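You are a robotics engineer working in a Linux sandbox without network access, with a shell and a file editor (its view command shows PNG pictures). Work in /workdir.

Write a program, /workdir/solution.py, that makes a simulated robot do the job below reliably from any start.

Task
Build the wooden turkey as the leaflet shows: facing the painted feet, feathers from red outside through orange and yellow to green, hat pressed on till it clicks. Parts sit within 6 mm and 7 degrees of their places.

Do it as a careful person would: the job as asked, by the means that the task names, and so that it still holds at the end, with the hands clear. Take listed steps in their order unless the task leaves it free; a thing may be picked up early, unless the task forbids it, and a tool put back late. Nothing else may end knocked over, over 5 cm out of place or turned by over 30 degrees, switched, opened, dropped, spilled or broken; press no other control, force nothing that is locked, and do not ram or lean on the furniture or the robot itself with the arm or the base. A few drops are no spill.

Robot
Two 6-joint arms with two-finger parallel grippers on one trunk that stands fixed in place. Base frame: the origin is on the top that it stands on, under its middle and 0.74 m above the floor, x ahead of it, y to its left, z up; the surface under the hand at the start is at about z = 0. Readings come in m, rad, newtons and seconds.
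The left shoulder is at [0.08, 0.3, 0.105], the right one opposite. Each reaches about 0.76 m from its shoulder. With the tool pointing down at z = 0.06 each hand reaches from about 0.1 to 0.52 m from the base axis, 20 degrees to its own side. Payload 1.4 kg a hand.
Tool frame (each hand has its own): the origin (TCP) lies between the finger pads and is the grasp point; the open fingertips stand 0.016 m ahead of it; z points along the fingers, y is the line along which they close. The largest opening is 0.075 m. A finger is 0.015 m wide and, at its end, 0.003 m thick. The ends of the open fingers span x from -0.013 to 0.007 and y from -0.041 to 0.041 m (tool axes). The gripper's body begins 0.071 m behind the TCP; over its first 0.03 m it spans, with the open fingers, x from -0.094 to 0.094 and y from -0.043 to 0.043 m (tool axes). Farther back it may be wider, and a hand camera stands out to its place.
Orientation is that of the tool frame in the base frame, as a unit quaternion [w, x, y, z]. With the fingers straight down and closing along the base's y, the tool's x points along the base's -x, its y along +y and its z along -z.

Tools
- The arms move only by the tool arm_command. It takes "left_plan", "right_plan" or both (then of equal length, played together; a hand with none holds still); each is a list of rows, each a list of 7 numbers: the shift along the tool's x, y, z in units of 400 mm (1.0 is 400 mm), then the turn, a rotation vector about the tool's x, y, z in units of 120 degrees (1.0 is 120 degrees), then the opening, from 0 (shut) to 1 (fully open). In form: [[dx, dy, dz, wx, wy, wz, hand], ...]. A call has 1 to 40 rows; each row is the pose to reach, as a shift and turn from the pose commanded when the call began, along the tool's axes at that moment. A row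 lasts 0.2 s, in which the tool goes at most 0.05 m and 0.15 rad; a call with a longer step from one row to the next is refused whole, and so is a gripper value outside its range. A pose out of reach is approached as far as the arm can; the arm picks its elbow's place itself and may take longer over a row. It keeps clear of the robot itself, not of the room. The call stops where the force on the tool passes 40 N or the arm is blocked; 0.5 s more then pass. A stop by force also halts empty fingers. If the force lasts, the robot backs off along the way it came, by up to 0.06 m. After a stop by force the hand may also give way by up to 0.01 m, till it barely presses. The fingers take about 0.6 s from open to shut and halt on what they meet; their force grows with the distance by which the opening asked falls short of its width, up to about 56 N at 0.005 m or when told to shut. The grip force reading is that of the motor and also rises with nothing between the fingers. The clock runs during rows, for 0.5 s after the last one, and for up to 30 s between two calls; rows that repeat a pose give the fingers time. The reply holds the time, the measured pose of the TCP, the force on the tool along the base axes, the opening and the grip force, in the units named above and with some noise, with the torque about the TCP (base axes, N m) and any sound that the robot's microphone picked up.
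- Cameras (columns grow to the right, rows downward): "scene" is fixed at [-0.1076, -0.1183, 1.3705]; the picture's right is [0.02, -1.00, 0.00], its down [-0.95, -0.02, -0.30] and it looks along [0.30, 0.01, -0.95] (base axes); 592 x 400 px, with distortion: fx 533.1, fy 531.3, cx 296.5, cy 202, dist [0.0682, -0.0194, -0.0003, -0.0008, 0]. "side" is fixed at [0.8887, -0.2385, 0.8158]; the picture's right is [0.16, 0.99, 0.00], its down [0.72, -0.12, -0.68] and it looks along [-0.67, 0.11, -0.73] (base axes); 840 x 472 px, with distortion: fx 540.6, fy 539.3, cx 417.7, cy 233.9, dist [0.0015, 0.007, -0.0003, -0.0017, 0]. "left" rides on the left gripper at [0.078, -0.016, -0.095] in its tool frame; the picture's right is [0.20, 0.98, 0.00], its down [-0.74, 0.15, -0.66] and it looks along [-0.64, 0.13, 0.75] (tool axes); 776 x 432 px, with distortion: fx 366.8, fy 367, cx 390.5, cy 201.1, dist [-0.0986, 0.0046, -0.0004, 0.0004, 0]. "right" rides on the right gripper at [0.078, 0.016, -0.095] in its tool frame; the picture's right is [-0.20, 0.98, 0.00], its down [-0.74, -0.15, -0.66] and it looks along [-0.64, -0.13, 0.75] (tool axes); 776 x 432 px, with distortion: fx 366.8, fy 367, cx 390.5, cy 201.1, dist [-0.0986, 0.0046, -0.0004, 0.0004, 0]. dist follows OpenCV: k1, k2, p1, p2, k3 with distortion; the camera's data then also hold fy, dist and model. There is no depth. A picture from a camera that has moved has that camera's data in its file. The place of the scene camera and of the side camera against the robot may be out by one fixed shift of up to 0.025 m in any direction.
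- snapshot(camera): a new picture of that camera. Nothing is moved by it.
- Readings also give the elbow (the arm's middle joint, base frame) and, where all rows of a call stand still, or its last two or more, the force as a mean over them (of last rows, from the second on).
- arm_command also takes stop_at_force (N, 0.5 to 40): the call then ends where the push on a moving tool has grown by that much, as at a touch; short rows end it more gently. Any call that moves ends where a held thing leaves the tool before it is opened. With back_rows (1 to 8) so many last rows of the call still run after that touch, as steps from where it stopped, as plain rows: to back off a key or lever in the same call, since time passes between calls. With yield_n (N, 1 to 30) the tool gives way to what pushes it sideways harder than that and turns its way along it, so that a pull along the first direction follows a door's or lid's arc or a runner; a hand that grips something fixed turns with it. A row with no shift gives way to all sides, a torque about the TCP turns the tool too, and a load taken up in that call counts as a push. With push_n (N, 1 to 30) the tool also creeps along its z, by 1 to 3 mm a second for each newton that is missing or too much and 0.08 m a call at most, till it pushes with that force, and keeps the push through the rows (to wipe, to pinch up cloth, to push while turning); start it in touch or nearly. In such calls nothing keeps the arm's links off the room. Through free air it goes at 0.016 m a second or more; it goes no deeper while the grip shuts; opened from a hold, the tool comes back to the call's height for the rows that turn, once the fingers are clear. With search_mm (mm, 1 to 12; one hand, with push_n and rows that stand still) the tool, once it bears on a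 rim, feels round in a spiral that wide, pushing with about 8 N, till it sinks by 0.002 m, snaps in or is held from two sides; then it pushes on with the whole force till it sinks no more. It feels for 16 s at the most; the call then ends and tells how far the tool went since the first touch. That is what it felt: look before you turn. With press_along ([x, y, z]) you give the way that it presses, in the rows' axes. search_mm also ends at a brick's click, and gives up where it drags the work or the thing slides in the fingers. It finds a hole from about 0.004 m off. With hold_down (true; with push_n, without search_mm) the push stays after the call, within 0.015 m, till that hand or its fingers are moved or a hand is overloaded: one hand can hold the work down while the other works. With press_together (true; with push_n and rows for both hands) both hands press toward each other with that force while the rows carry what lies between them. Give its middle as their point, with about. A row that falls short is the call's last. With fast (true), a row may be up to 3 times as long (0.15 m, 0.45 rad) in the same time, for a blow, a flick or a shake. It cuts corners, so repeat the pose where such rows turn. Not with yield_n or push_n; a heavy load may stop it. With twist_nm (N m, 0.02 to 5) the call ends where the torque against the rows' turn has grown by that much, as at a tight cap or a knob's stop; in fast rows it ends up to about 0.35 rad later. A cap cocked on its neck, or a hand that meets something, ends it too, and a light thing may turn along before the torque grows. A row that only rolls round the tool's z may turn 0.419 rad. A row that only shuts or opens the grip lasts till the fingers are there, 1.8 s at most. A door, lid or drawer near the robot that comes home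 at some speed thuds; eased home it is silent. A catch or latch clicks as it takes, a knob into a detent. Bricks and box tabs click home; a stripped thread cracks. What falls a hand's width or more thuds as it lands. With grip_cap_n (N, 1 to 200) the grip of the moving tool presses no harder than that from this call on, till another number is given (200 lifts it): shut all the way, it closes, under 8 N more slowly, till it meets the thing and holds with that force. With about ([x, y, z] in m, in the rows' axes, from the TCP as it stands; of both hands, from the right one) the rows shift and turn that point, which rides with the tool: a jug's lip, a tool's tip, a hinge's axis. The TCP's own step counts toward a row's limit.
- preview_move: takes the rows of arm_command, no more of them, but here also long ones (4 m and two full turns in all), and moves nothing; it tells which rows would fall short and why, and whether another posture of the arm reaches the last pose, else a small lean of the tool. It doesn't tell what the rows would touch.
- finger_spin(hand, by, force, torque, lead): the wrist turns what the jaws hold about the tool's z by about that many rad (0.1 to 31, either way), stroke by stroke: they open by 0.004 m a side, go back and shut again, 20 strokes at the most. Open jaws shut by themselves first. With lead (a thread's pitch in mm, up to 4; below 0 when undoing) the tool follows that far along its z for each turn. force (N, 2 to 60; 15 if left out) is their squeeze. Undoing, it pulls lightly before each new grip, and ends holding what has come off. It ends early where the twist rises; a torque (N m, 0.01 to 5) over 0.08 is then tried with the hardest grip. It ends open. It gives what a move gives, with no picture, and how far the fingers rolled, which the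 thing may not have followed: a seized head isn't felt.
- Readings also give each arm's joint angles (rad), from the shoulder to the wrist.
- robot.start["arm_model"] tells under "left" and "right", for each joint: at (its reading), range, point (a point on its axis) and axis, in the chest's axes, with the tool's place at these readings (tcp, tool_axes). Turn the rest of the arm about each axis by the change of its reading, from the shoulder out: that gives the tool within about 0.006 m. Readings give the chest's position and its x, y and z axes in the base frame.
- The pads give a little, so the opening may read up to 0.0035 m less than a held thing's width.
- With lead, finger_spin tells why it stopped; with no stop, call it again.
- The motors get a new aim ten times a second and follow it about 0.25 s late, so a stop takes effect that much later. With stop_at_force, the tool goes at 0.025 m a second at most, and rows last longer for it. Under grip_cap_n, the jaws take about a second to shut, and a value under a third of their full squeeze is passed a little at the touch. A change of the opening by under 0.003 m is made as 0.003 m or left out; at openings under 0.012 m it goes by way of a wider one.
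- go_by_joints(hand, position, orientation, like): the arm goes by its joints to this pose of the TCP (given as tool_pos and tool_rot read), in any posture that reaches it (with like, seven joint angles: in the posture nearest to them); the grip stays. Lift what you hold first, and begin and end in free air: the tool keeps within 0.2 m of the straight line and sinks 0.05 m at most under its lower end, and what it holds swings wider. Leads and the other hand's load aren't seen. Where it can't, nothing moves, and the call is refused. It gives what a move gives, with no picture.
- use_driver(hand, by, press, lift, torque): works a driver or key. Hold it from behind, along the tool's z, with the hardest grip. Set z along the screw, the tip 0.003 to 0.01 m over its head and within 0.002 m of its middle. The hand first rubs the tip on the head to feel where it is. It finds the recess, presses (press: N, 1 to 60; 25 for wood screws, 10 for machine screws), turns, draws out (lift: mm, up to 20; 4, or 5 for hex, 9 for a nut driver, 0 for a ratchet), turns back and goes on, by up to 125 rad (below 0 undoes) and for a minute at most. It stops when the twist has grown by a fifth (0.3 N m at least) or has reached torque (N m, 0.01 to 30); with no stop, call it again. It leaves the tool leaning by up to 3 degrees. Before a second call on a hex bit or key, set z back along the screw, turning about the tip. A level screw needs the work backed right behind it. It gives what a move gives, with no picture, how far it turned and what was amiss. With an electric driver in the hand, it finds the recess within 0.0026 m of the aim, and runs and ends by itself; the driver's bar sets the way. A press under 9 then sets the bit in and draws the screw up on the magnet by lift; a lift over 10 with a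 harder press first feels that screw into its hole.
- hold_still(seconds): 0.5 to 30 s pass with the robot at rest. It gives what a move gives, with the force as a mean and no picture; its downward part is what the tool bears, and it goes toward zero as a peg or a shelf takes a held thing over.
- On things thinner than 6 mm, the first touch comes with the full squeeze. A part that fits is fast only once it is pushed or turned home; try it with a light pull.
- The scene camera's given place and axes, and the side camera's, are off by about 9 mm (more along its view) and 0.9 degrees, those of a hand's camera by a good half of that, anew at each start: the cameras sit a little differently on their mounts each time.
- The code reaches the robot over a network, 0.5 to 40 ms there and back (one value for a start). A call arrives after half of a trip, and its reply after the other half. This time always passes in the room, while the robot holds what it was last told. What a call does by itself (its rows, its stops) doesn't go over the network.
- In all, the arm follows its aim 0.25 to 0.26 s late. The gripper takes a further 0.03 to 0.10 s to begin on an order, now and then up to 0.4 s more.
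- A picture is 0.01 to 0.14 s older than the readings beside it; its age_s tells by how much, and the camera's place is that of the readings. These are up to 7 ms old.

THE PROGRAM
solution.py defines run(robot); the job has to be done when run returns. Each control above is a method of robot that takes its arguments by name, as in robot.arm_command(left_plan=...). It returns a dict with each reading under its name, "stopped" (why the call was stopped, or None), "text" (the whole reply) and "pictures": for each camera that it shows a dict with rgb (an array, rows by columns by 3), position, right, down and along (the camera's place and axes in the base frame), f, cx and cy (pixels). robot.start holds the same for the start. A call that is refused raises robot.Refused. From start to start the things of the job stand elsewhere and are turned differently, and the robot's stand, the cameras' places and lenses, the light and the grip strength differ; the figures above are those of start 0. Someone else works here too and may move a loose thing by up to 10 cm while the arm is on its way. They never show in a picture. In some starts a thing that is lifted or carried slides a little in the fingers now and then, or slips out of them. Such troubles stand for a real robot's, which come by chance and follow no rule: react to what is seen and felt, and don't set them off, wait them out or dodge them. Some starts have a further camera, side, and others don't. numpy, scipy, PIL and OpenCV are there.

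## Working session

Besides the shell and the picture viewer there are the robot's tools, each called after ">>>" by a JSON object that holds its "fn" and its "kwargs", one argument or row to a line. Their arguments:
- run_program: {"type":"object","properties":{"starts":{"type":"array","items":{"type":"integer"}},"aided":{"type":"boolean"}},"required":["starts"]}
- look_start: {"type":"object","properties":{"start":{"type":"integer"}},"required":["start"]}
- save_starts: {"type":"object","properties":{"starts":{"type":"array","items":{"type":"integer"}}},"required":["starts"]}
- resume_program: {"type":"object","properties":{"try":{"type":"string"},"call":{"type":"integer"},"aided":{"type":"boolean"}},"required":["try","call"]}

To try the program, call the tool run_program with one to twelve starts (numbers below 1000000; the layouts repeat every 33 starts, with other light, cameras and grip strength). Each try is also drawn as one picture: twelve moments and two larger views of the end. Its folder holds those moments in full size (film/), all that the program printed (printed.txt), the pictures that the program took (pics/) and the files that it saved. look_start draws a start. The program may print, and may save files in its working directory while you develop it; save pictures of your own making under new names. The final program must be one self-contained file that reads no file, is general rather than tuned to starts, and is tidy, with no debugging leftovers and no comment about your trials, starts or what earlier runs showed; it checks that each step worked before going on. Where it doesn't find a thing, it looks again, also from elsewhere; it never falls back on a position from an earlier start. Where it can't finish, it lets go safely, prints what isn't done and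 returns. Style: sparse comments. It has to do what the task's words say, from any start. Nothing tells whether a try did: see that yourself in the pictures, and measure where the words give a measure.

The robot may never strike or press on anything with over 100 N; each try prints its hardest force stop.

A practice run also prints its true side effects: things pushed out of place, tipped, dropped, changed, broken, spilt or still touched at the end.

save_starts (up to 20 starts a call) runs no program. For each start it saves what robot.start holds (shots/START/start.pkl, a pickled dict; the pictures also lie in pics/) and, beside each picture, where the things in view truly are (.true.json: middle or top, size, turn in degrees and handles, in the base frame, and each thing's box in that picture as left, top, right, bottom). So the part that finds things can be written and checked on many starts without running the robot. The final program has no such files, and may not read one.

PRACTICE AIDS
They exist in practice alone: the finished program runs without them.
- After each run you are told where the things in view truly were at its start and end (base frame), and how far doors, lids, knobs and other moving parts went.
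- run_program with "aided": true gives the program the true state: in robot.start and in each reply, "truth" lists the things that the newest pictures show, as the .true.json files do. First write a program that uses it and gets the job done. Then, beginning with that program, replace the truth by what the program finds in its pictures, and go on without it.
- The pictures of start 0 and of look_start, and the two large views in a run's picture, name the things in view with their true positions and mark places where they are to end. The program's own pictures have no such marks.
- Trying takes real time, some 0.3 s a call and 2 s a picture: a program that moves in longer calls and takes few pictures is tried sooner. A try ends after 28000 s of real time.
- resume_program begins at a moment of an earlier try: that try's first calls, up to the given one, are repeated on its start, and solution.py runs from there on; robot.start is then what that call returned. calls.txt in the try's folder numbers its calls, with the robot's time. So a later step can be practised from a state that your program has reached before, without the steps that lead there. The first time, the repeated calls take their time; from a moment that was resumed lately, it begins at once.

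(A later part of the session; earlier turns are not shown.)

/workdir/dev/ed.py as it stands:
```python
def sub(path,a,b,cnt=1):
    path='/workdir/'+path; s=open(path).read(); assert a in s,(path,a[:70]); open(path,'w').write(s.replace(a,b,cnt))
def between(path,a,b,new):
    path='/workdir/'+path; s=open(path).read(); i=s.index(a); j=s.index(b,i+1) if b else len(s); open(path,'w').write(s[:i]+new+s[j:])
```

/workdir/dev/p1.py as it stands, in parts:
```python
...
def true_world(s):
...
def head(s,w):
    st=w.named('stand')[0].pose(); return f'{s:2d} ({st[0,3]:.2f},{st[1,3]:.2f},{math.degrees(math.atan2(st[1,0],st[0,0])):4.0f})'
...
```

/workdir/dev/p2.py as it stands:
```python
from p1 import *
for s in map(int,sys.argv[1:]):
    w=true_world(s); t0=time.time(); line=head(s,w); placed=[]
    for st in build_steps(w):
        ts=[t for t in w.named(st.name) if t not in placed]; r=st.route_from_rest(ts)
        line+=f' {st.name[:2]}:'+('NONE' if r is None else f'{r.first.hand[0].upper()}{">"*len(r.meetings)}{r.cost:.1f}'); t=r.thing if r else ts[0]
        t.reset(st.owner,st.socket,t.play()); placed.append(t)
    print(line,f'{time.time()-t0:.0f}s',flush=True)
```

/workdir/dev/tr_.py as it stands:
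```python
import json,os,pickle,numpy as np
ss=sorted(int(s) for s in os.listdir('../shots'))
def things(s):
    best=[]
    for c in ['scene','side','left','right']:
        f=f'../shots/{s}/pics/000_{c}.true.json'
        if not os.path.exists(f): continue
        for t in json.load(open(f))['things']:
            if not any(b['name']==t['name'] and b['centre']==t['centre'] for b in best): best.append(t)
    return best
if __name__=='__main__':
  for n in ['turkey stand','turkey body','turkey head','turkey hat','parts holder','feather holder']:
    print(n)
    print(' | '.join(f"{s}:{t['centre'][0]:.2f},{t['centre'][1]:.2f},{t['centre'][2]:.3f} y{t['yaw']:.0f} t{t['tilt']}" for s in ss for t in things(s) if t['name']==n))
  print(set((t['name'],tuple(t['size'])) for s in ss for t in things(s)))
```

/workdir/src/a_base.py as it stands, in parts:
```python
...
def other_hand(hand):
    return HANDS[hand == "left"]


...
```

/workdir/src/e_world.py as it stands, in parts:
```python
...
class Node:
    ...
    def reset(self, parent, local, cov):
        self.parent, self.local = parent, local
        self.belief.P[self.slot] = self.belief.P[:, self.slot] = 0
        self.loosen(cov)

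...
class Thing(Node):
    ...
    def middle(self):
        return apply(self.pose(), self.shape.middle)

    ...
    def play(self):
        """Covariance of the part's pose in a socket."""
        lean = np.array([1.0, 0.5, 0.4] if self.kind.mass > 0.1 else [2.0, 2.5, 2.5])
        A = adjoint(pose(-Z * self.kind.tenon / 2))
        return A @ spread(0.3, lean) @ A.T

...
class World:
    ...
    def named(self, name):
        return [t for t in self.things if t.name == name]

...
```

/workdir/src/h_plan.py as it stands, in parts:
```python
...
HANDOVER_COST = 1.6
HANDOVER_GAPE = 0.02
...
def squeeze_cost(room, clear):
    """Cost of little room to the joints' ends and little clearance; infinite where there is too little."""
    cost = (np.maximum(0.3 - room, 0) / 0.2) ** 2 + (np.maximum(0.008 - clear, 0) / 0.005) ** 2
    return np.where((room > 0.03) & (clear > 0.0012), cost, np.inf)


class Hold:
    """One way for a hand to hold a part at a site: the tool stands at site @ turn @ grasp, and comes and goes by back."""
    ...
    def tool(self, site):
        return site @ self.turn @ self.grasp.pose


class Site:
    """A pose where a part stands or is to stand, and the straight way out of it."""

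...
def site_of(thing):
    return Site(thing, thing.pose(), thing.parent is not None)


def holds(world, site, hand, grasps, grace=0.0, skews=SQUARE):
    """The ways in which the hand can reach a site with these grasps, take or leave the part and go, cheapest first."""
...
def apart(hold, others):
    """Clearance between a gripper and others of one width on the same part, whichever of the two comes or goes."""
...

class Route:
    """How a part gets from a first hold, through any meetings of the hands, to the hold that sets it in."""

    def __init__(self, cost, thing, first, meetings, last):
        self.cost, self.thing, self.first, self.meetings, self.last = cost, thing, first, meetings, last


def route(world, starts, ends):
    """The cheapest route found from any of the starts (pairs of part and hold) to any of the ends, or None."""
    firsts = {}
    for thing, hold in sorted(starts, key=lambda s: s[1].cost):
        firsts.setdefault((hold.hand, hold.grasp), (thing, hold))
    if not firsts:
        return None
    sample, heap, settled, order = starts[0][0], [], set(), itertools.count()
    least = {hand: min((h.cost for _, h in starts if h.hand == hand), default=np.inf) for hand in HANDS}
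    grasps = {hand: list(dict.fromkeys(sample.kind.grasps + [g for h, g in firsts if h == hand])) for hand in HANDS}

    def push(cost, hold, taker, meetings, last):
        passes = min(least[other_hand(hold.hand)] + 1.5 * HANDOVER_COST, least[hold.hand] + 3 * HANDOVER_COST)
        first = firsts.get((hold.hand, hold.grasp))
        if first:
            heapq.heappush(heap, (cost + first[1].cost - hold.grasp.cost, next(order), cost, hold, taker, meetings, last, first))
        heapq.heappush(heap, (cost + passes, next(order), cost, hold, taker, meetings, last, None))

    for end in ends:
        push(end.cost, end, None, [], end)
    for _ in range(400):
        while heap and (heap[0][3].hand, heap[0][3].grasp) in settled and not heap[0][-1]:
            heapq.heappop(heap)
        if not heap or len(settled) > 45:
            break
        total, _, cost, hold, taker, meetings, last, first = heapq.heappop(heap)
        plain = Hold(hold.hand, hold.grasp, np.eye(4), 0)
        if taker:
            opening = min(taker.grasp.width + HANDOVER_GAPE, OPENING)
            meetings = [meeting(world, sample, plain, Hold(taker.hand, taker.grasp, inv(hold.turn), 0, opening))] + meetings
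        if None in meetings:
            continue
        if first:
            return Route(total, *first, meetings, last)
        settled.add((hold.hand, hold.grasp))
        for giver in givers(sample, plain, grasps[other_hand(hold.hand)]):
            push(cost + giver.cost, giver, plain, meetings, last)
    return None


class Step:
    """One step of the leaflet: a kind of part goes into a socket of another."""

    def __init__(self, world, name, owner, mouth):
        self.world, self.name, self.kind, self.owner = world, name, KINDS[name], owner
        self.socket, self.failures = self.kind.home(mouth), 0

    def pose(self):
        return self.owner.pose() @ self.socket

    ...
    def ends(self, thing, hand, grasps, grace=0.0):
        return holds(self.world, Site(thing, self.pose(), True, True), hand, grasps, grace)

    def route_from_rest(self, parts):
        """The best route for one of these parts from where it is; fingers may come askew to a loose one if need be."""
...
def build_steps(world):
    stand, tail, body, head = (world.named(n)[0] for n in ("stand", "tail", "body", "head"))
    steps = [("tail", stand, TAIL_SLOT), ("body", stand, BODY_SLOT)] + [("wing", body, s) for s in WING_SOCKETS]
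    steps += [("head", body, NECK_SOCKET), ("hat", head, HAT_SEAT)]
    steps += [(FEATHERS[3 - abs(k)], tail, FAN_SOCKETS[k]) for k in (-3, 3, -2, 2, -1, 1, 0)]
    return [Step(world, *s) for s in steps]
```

```bash
cd /workdir/dev; export OMP_NUM_THREADS=1 OPENBLAS_NUM_THREADS=1; (timeout 570 python p2.py 0 1 2 3 4 5 6 8 9 10 11 12 13 14 15 > /tmp/o1 2>&1 & timeout 570 python p2.py 16 17 18 20 21 22 23 24 25 27 28 29 30 40 52 > /tmp/o2 2>&1; wait); cat /tmp/o1 /tmp/o2
```

```text
 0 (0.33,-0.11, 173) ta:R0.8 bo:R0.5 wi:R0.2 wi:R>>4.8 he:R1.0 ha:R0.5 re:R>>4.6 re:L1.0 or:R0.7 or:L1.0 ye:R0.8 ye:R0.9 gr:R1.2 8s
 1 (0.40,-0.16, -68) ta:R2.7 bo:R1.2 wi:R>>5.5 wi:R2.1 he:R>3.8 ha:R1.9 re:L0.8 re:R1.0 or:L0.1 or:R2.5 ye:L0.5 ye:R1.8 gr:R1.9 6s
 2 (0.37,-0.12,   2) ta:R0.8 bo:R1.2 wi:R>>4.8 wi:R0.3 he:R>>4.1 ha:R0.5 re:L0.7 re:L>6.7 or:L1.0 or:R1.2 ye:L1.8 ye:L5.4 gr:L2.0 9s
 3 (0.24,-0.16, -87) ta:R0.9 bo:R0.5 wi:R1.7 wi:R>5.0 he:R>3.6 ha:R0.5 re:L0.2 re:R1.6 or:L0.5 or:L>6.0 ye:L1.2 ye:R1.8 gr:L>4.7 10s
 4 (0.35,-0.21, -15) ta:R1.7 bo:R>5.0 wi:R>>4.8 wi:R0.6 he:R4.6 ha:R0.5 re:L0.3 re:L>4.7 or:R0.4 or:L>3.4 ye:R0.2 ye:R1.6 gr:R0.6 7s
 5 (0.34,-0.22,-177) ta:R0.0 bo:R0.5 wi:R0.2 wi:R>>4.8 he:R>3.5 ha:R0.5 re:L>5.0 re:L1.0 or:R0.7 or:R2.9 ye:R0.5 ye:R0.3 gr:R0.2 6s
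 6 (0.36,-0.16, 128) ta:R0.1 bo:R0.9 wi:R2.0 wi:R>>5.1 he:R2.0 ha:R0.8 re:R1.2 re:L0.1 or:R2.0 or:L0.1 ye:R1.8 ye:L0.5 gr:R2.0 5s
 8 (0.35,-0.09, -38) ta:R0.5 bo:R0.8 wi:R>4.8 wi:R1.2 he:R>>4.3 ha:R0.5 re:L0.6 re:L>4.9 or:L0.2 or:L>5.5 ye:L1.2 ye:R2.7 gr:L2.4 8s
 9 (0.33,-0.17, 142) ta:R0.2 bo:R0.5 wi:R0.9 wi:R>>4.8 he:R0.9 ha:R1.8 re:R2.6 re:L0.8 or:R2.9 or:L0.3 ye:R2.3 ye:L0.5 gr:R2.0 6s
10 (0.37,-0.18, -57) ta:R0.7 bo:R1.4 wi:R>>4.9 wi:R1.3 he:R>>3.9 ha:R0.5 re:L0.1 re:R1.3 or:L0.1 or:R3.9 ye:L0.5 ye:R1.8 gr:R1.8 6s
11 (0.36,-0.20,  -8) ta:R0.2 bo:R2.2 wi:R>>4.8 wi:R4.1 he:R>5.5 ha:R1.1 re:L0.5 re:R>>4.3 or:R0.2 or:L>4.4 ye:R0.2 ye:R1.3 gr:R0.7 10s
12 (0.38,-0.15, 118) ta:R0.5 bo:R1.3 wi:R>>5.8 wi:R2.6 he:R0.9 ha:R0.8 re:R1.0 re:L0.1 or:R1.8 or:L0.2 ye:R1.8 ye:L0.3 gr:R2.4 6s
13 (0.31,-0.17,  85) ta:R0.2 bo:R1.1 wi:R>>4.8 wi:R0.8 he:R1.1 ha:R0.5 re:R2.6 re:L0.7 or:R>>5.3 or:L1.0 ye:R4.1 ye:L1.5 gr:R2.6 6s
14 (0.21,-0.06,  71) ta:R0.1 bo:R0.8 wi:R>>4.8 wi:R0.8 he:R>2.8 ha:L0.5 re:R>4.4 re:L0.7 or:R>>3.6 or:L1.1 ye:L2.5 ye:L0.3 gr:L1.7 7s
15 (0.41,-0.08,-150) ta:R1.4 bo:R2.7 wi:R0.2 wi:R>>5.2 he:R3.0 ha:R0.5 re:L>>4.8 re:L0.9 or:R1.2 or:L2.6 ye:R1.5 ye:L2.5 gr:L2.4 4s
16 (0.24,-0.11, -32) ta:R0.7 bo:R0.8 wi:R>5.0 wi:R1.4 he:NONE ha:R0.5 re:R>3.6 re:L>4.7 or:L0.6 or:L>5.7 ye:L0.5 ye:R3.1 gr:L2.4 19s
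17 (0.28,-0.17, 162) ta:R0.2 bo:R0.7 wi:R0.9 wi:R>>4.8 he:R1.4 ha:R1.2 re:L>3.6 re:L1.6 or:R0.8 or:L1.8 ye:L4.7 ye:L2.4 gr:L4.1 7s
18 (0.24,-0.04,   4) ta:R0.4 bo:R0.6 wi:L>4.5 wi:R0.8 he:R4.1 ha:R0.5 re:L>4.9 re:L>5.0 or:L>5.4 or:L3.0 ye:L1.7 ye:L2.0 gr:L1.8 16s
20 (0.27,-0.16, -79) ta:R0.2 bo:R0.6 wi:R1.5 wi:R>5.4 he:R>3.0 ha:R0.5 re:L0.7 re:R>>4.1 or:L0.1 or:R>>5.6 ye:L0.2 ye:R2.5 gr:R>>5.2 9s
21 (0.29,-0.13, -83) ta:R0.2 bo:R0.5 wi:R0.9 wi:R>4.9 he:R>3.7 ha:L1.5 re:L0.7 re:L>4.7 or:L0.2 or:L>5.8 ye:L1.6 ye:L>5.6 gr:L>5.3 10s
22 (0.32,-0.14, -81) ta:R0.1 bo:R1.3 wi:R1.1 wi:R>>4.8 he:R>3.6 ha:R0.6 re:L0.7 re:R>>4.0 or:L0.3 or:R>>5.1 ye:L2.2 ye:L>5.4 gr:R>>5.3 11s
23 (0.32,-0.17, 166) ta:R1.1 bo:R0.9 wi:R0.2 wi:R>>4.8 he:R0.8 ha:R2.6 re:L>5.0 re:L1.0 or:R4.0 or:L1.2 ye:R>>5.1 ye:R2.1 gr:R1.2 7s
24 (0.31,-0.24, -90) ta:R0.1 bo:R0.7 wi:R2.0 wi:R>>4.8 he:R>3.6 ha:R0.5 re:L0.5 re:R0.8 or:L0.2 or:R1.9 ye:L1.4 ye:R1.8 gr:R1.9 6s
25 (0.41,0.22, 179) ta:L0.4 bo:L2.1 wi:L0.7 wi:R>3.9 he:R1.2 ha:L0.5 re:L>4.4 re:L0.2 or:L1.1 or:L0.2 ye:L1.0 ye:L0.1 gr:L0.2 4s
27 (0.33,-0.22, 170) ta:R0.1 bo:R0.9 wi:R0.2 wi:R>>4.8 he:R0.8 ha:R2.3 re:R>>4.5 re:L1.2 or:R1.0 or:L2.9 ye:R>>4.4 ye:L3.7 gr:R0.4 6s
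28 (0.33,-0.18,-178) ta:R0.5 bo:R0.5 wi:R0.2 wi:R>>4.8 he:R0.8 ha:R0.5 re:R>>4.5 re:L1.9 or:R0.7 or:L2.1 ye:R0.5 ye:R0.7 gr:R0.5 5s
29 (0.32,0.27,  88) ta:L0.6 bo:L3.0 wi:L3.6 wi:R>>4.5 he:L>3.8 ha:L0.5 re:L2.0 re:L2.5 or:L2.2 or:L>>5.4 ye:L2.1 ye:L1.9 gr:L>>5.2 5s
30 (0.23,0.04,  22) ta:R0.0 bo:L1.9 wi:L>4.6 wi:R>>4.5 he:R>>4.2 ha:L0.6 re:L>5.4 re:L2.6 or:R3.7 or:L2.4 ye:L1.9 ye:L1.9 gr:L1.8 8s
40 (0.18,-0.00, 116) ta:R0.9 bo:R0.5 wi:L>4.5 wi:R0.2 he:R2.0 ha:L0.5 re:L>5.1 re:L2.5 or:L>>4.6 or:L0.7 ye:L>5.0 ye:L0.9 gr:L0.6 8s
52 (0.18,0.02, 112) ta:R0.7 bo:R0.8 wi:L>3.8 wi:R0.2 he:R4.5 ha:L0.5 re:R3.2 re:L>5.1 or:R2.8 or:L2.8 ye:L>5.1 ye:L0.2 gr:L0.4 6s
```

```bash
cd /workdir/dev; cat > p5.py <<'E'
from p1 import *
import h_plan
def hd(h): return f'{h.hand[0]}{(h.grasp.pose[:3,3]*1000).round()}z{(h.grasp.pose[:3,2]*10).round()}y{(h.grasp.pose[:3,1]*10).round()}c{h.cost:.1f}'.replace('.]',']').replace('. ',' ').replace('-0 ','0 ').replace('  ',' ')
M=h_plan.meeting; st_=[0,0,0]
def meeting(*a):
    t=time.time(); r=M(*a); st_[r is None]+=1; st_[2]+=time.time()-t; return r
h_plan.meeting=meeting
G=h_plan.givers; g_=[0,0,0]
def givers(*a):
    t=time.time(); r=G(*a); g_[0]+=1; g_[1]+=len(r); g_[2]+=time.time()-t; return r
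h_plan.givers=givers
for a in sys.argv[1:]:
    s,k=map(int,a.split(':'))
    w=true_world(s); placed=[]
    for i,st in enumerate(build_steps(w)):
        ts=[t for t in w.named(st.name) if t not in placed]
        if i==k:
            for t in ts:
                print(head(s,w),st.name,'at',t.middle()*1000,'z',t.pose()[:3,2])
                for h in HANDS:
                    hs=holds(w,site_of(t),h,t.kind.grasps); print('  pick',h,len(hs),*[hd(x) for x in hs[:4]])
            for h in HANDS:
                hs=st.ends(t,h,t.kind.grasps); print('  end',h,len(hs),*[hd(x) for x in hs[:3]])
            r=st.route_from_rest(ts); print(r and r.cost,st_,g_)
            break
        t=ts[0]; t.reset(st.owner,st.socket,t.play()); placed.append(t)
E
python p5.py 16:4 18:4
```

```text
16 (0.24,-0.11, -32) head at [ 448. -113.    9.] z [ 1.  -0.   0.2]
  pick left 0
  pick right 8 r[ 1 10 50]z[ -1 -10  2]y[ 9 0 3]c0.4 r[-1 10 50]z[ 1 -10  2]y[ 9 0 -3]c0.4 r[ 2 10 47]z[-2 -9 5]y[ 9 0 3]c0.5 r[-2 10 50]z[ 2 -10  2]y[ 8 0 -6]c0.7
  end left 50 l[ 0 0 52]z[ 3 -5 -8]y[ 9 0 3]c0.4 l[ 0 0 52]z[ 2 -7 -7]y[9 0 3]c0.5 l[ 0 0 52]z[ 0 -9 -5]y[10 0 0]c0.6
  end right 42 r[ 0 0 52]z[ 0 5 -9]y[-10  0  0]c0.2 r[ 0 0 52]z[ 0 7 -7]y[-10  0  0]c0.4 r[ 0 0 52]z[ 3 5 -8]y[-9 0 -3]c0.4
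None [0, 0, 0] [138, 6259, 6.25533127784729]
18 (0.24,-0.04,   4) head at [ 506. -547.    9.] z [-0.9 -0.5  0.2]
  pick left 0
  pick right 15 r[ 0 9 61]z[ 0 -7 -7]y[-10  0  0]c0.4 r[-3 9 60]z[ 2 -7 -7]y[-9 0 -3]c0.5 r[-4 10 56]z[ 3 -9 -4]y[-8 0 -6]c0.5 r[-5 9 59]z[ 5 -7 -5]y[-8 0 -6]c0.6
  end left 47 l[ 0 0 52]z[ 0 -5 -9]y[10 0 0]c0.2 l[ 0 0 52]z[ 0 -7 -7]y[10 0 0]c0.4 l[ 0 0 52]z[ 3 -5 -8]y[ 9 0 3]c0.4
  end right 60 r[ 0 0 52]z[ 0 5 -9]y[-10  0  0]c0.3 r[ 0 0 52]z[ 3 3 -9]y[-9 0 -3]c0.3 r[ 0 0 52]z[ 0 7 -7]y[-10  0  0]c0.4
4.128347442480599 [0, 0, 0] [268, 11970, 12.004209280014038]
```

```bash
cd /workdir/dev; python - <<'E'
from ed import *
between('src/h_plan.py','def route(world','class Step:','''def route(world, starts, ends):
    """The cheapest route found from any of the starts (pairs of part and hold) to any of the ends, or None."""
    firsts = {}
    for thing, hold in sorted(starts, key=lambda s: s[1].cost):
        firsts.setdefault(hold.key(), (thing, hold))
    if not firsts:
        return None
    sample, heap, settled, order = starts[0][0], [], set(), itertools.count()
    grasps = {hand: list(dict.fromkeys(sample.kind.grasps + [g for h, g in firsts if h == hand])) for hand in HANDS}
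    ranked, seconds = [hold for _, hold in firsts.values()], {}
    for hold in ranked[:4] + ranked[4::len(ranked) // 8 + 1]:
        for partner in partners(sample, hold, grasps[other_hand(hold.hand)]):
            seconds.setdefault(partner.key(), hold.cost + partner.cost - partner.grasp.cost)
    hands = {hand for hand, _ in firsts}

    def push(cost, hold, taker, meetings, last):
        """Queue a hold with the cost from it to the end, by that and a guess at the cost of getting to it."""
        first, entry = firsts.get(hold.key()), (cost, hold, taker, meetings, last)
        if first:
            heapq.heappush(heap, (cost + first[1].cost - hold.grasp.cost, next(order), first, entry))
        guess = seconds.get(hold.key(), ranked[0].cost + HANDOVER_COST * (2.6 if hold.hand in hands else 3.3))
        heapq.heappush(heap, (cost + guess, next(order), None, entry))

    for end in ends:
        push(end.cost, end, None, [], end)
    effort = 0
    while heap and effort < 300:
        total, _, first, (cost, hold, taker, meetings, last) = heapq.heappop(heap)
        if hold.key() in settled and not first:
            continue
        effort += 1
        if taker:
            taker = Hold(taker.hand, taker.grasp, inv(hold.turn), 0, min(taker.grasp.width + HANDOVER_GAPE, OPENING))
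            meetings = [meeting(world, sample, Hold(hold.hand, hold.grasp, np.eye(4), 0), taker)] + meetings
        if None in meetings:
            continue
        if first:
            return Route(total, *first, meetings, last)
        settled.add(hold.key())
        for giver in partners(sample, hold, grasps[other_hand(hold.hand)]):
            push(cost + giver.cost, giver, hold, meetings, last)
    return None


''')
between('src/h_plan.py','def givers(','class Route:','''def partners(thing, hold, grasps):
    """Holds of the other hand to or from which the part can be passed, turned against this one, each at that cost."""
    hold, turns = Hold(hold.hand, hold.grasp, np.eye(4), 0), thing.kind.turns[::max(1, len(thing.kind.turns) // 4)]
    options = [Hold(other_hand(hold.hand), g, t, g.cost + HANDOVER_COST) for g in grasps for t in turns
               if (t @ g.pose)[:3, 2] @ hold.grasp.pose[:3, 2] < 0.5]
    for width in {h.grasp.width for h in options}:
        group = [h for h in options if h.grasp.width == width]
        for partner, clear in zip(group, apart(hold, group)):
            partner.cost += float(squeeze_cost(1, clear - 0.002))
    return [h for h in options if np.isfinite(h.cost)]


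''')
sub('src/h_plan.py','''        return site @ self.turn @ self.grasp.pose
''','''        return site @ self.turn @ self.grasp.pose

    def key(self):
        return self.hand, self.grasp
''')
E
sed -i 's/h_plan.givers/h_plan.partners/g' p5.py; python p5.py 16:4 18:4 | grep -v '^  '
export OMP_NUM_THREADS=1 OPENBLAS_NUM_THREADS=1; (timeout 500 python p2.py 0 1 2 3 4 5 6 8 9 10 11 12 13 14 15 > /tmp/o1 2>&1 & timeout 500 python p2.py 16 17 18 20 21 22 23 24 25 27 28 29 30 40 52 > /tmp/o2 2>&1; wait); cat /tmp/o1 /tmp/o2 | awk '{n=gsub(/>/,">"); m=gsub(/NONE/,"NONE"); t=gsub(/>>>/,">>>"); printf "%s:%d,%d,%d,%s ", $1,n,t,m,$NF}'
```

```text
16 (0.24,-0.11, -32) head at [ 448. -113.    9.] z [ 1.  -0.   0.2]
4.1523016100840815 [3, 1, 0.046733856201171875] [9, 843, 0.41614389419555664]
18 (0.24,-0.04,   4) head at [ 506. -547.    9.] z [-0.9 -0.5  0.2]
4.089400419394326 [5, 1, 0.07243633270263672] [21, 1627, 0.9309577941894531]
0:4,0,0,12s 1:3,0,0,12s 2:6,0,0,12s 3:4,0,0,13s 4:5,0,0,12s 5:5,0,0,12s 6:2,0,0,12s 8:5,0,0,11s 9:2,0,0,13s 10:3,0,0,11s 11:7,0,0,13s 12:2,0,0,12s 13:4,0,0,14s 14:7,0,0,13s 15:4,0,0,11s 16:7,0,0,13s 17:3,0,0,13s 18:6,0,0,11s 20:9,0,0,15s 21:7,0,0,13s 22:11,0,0,13s 23:6,0,0,13s 24:3,0,0,13s 25:2,0,0,11s 27:6,0,0,12s 28:4,0,0,12s 29:7,0,0,12s 30:6,0,0,11s 40:5,0,0,12s 52:6,0,0,12s 
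```

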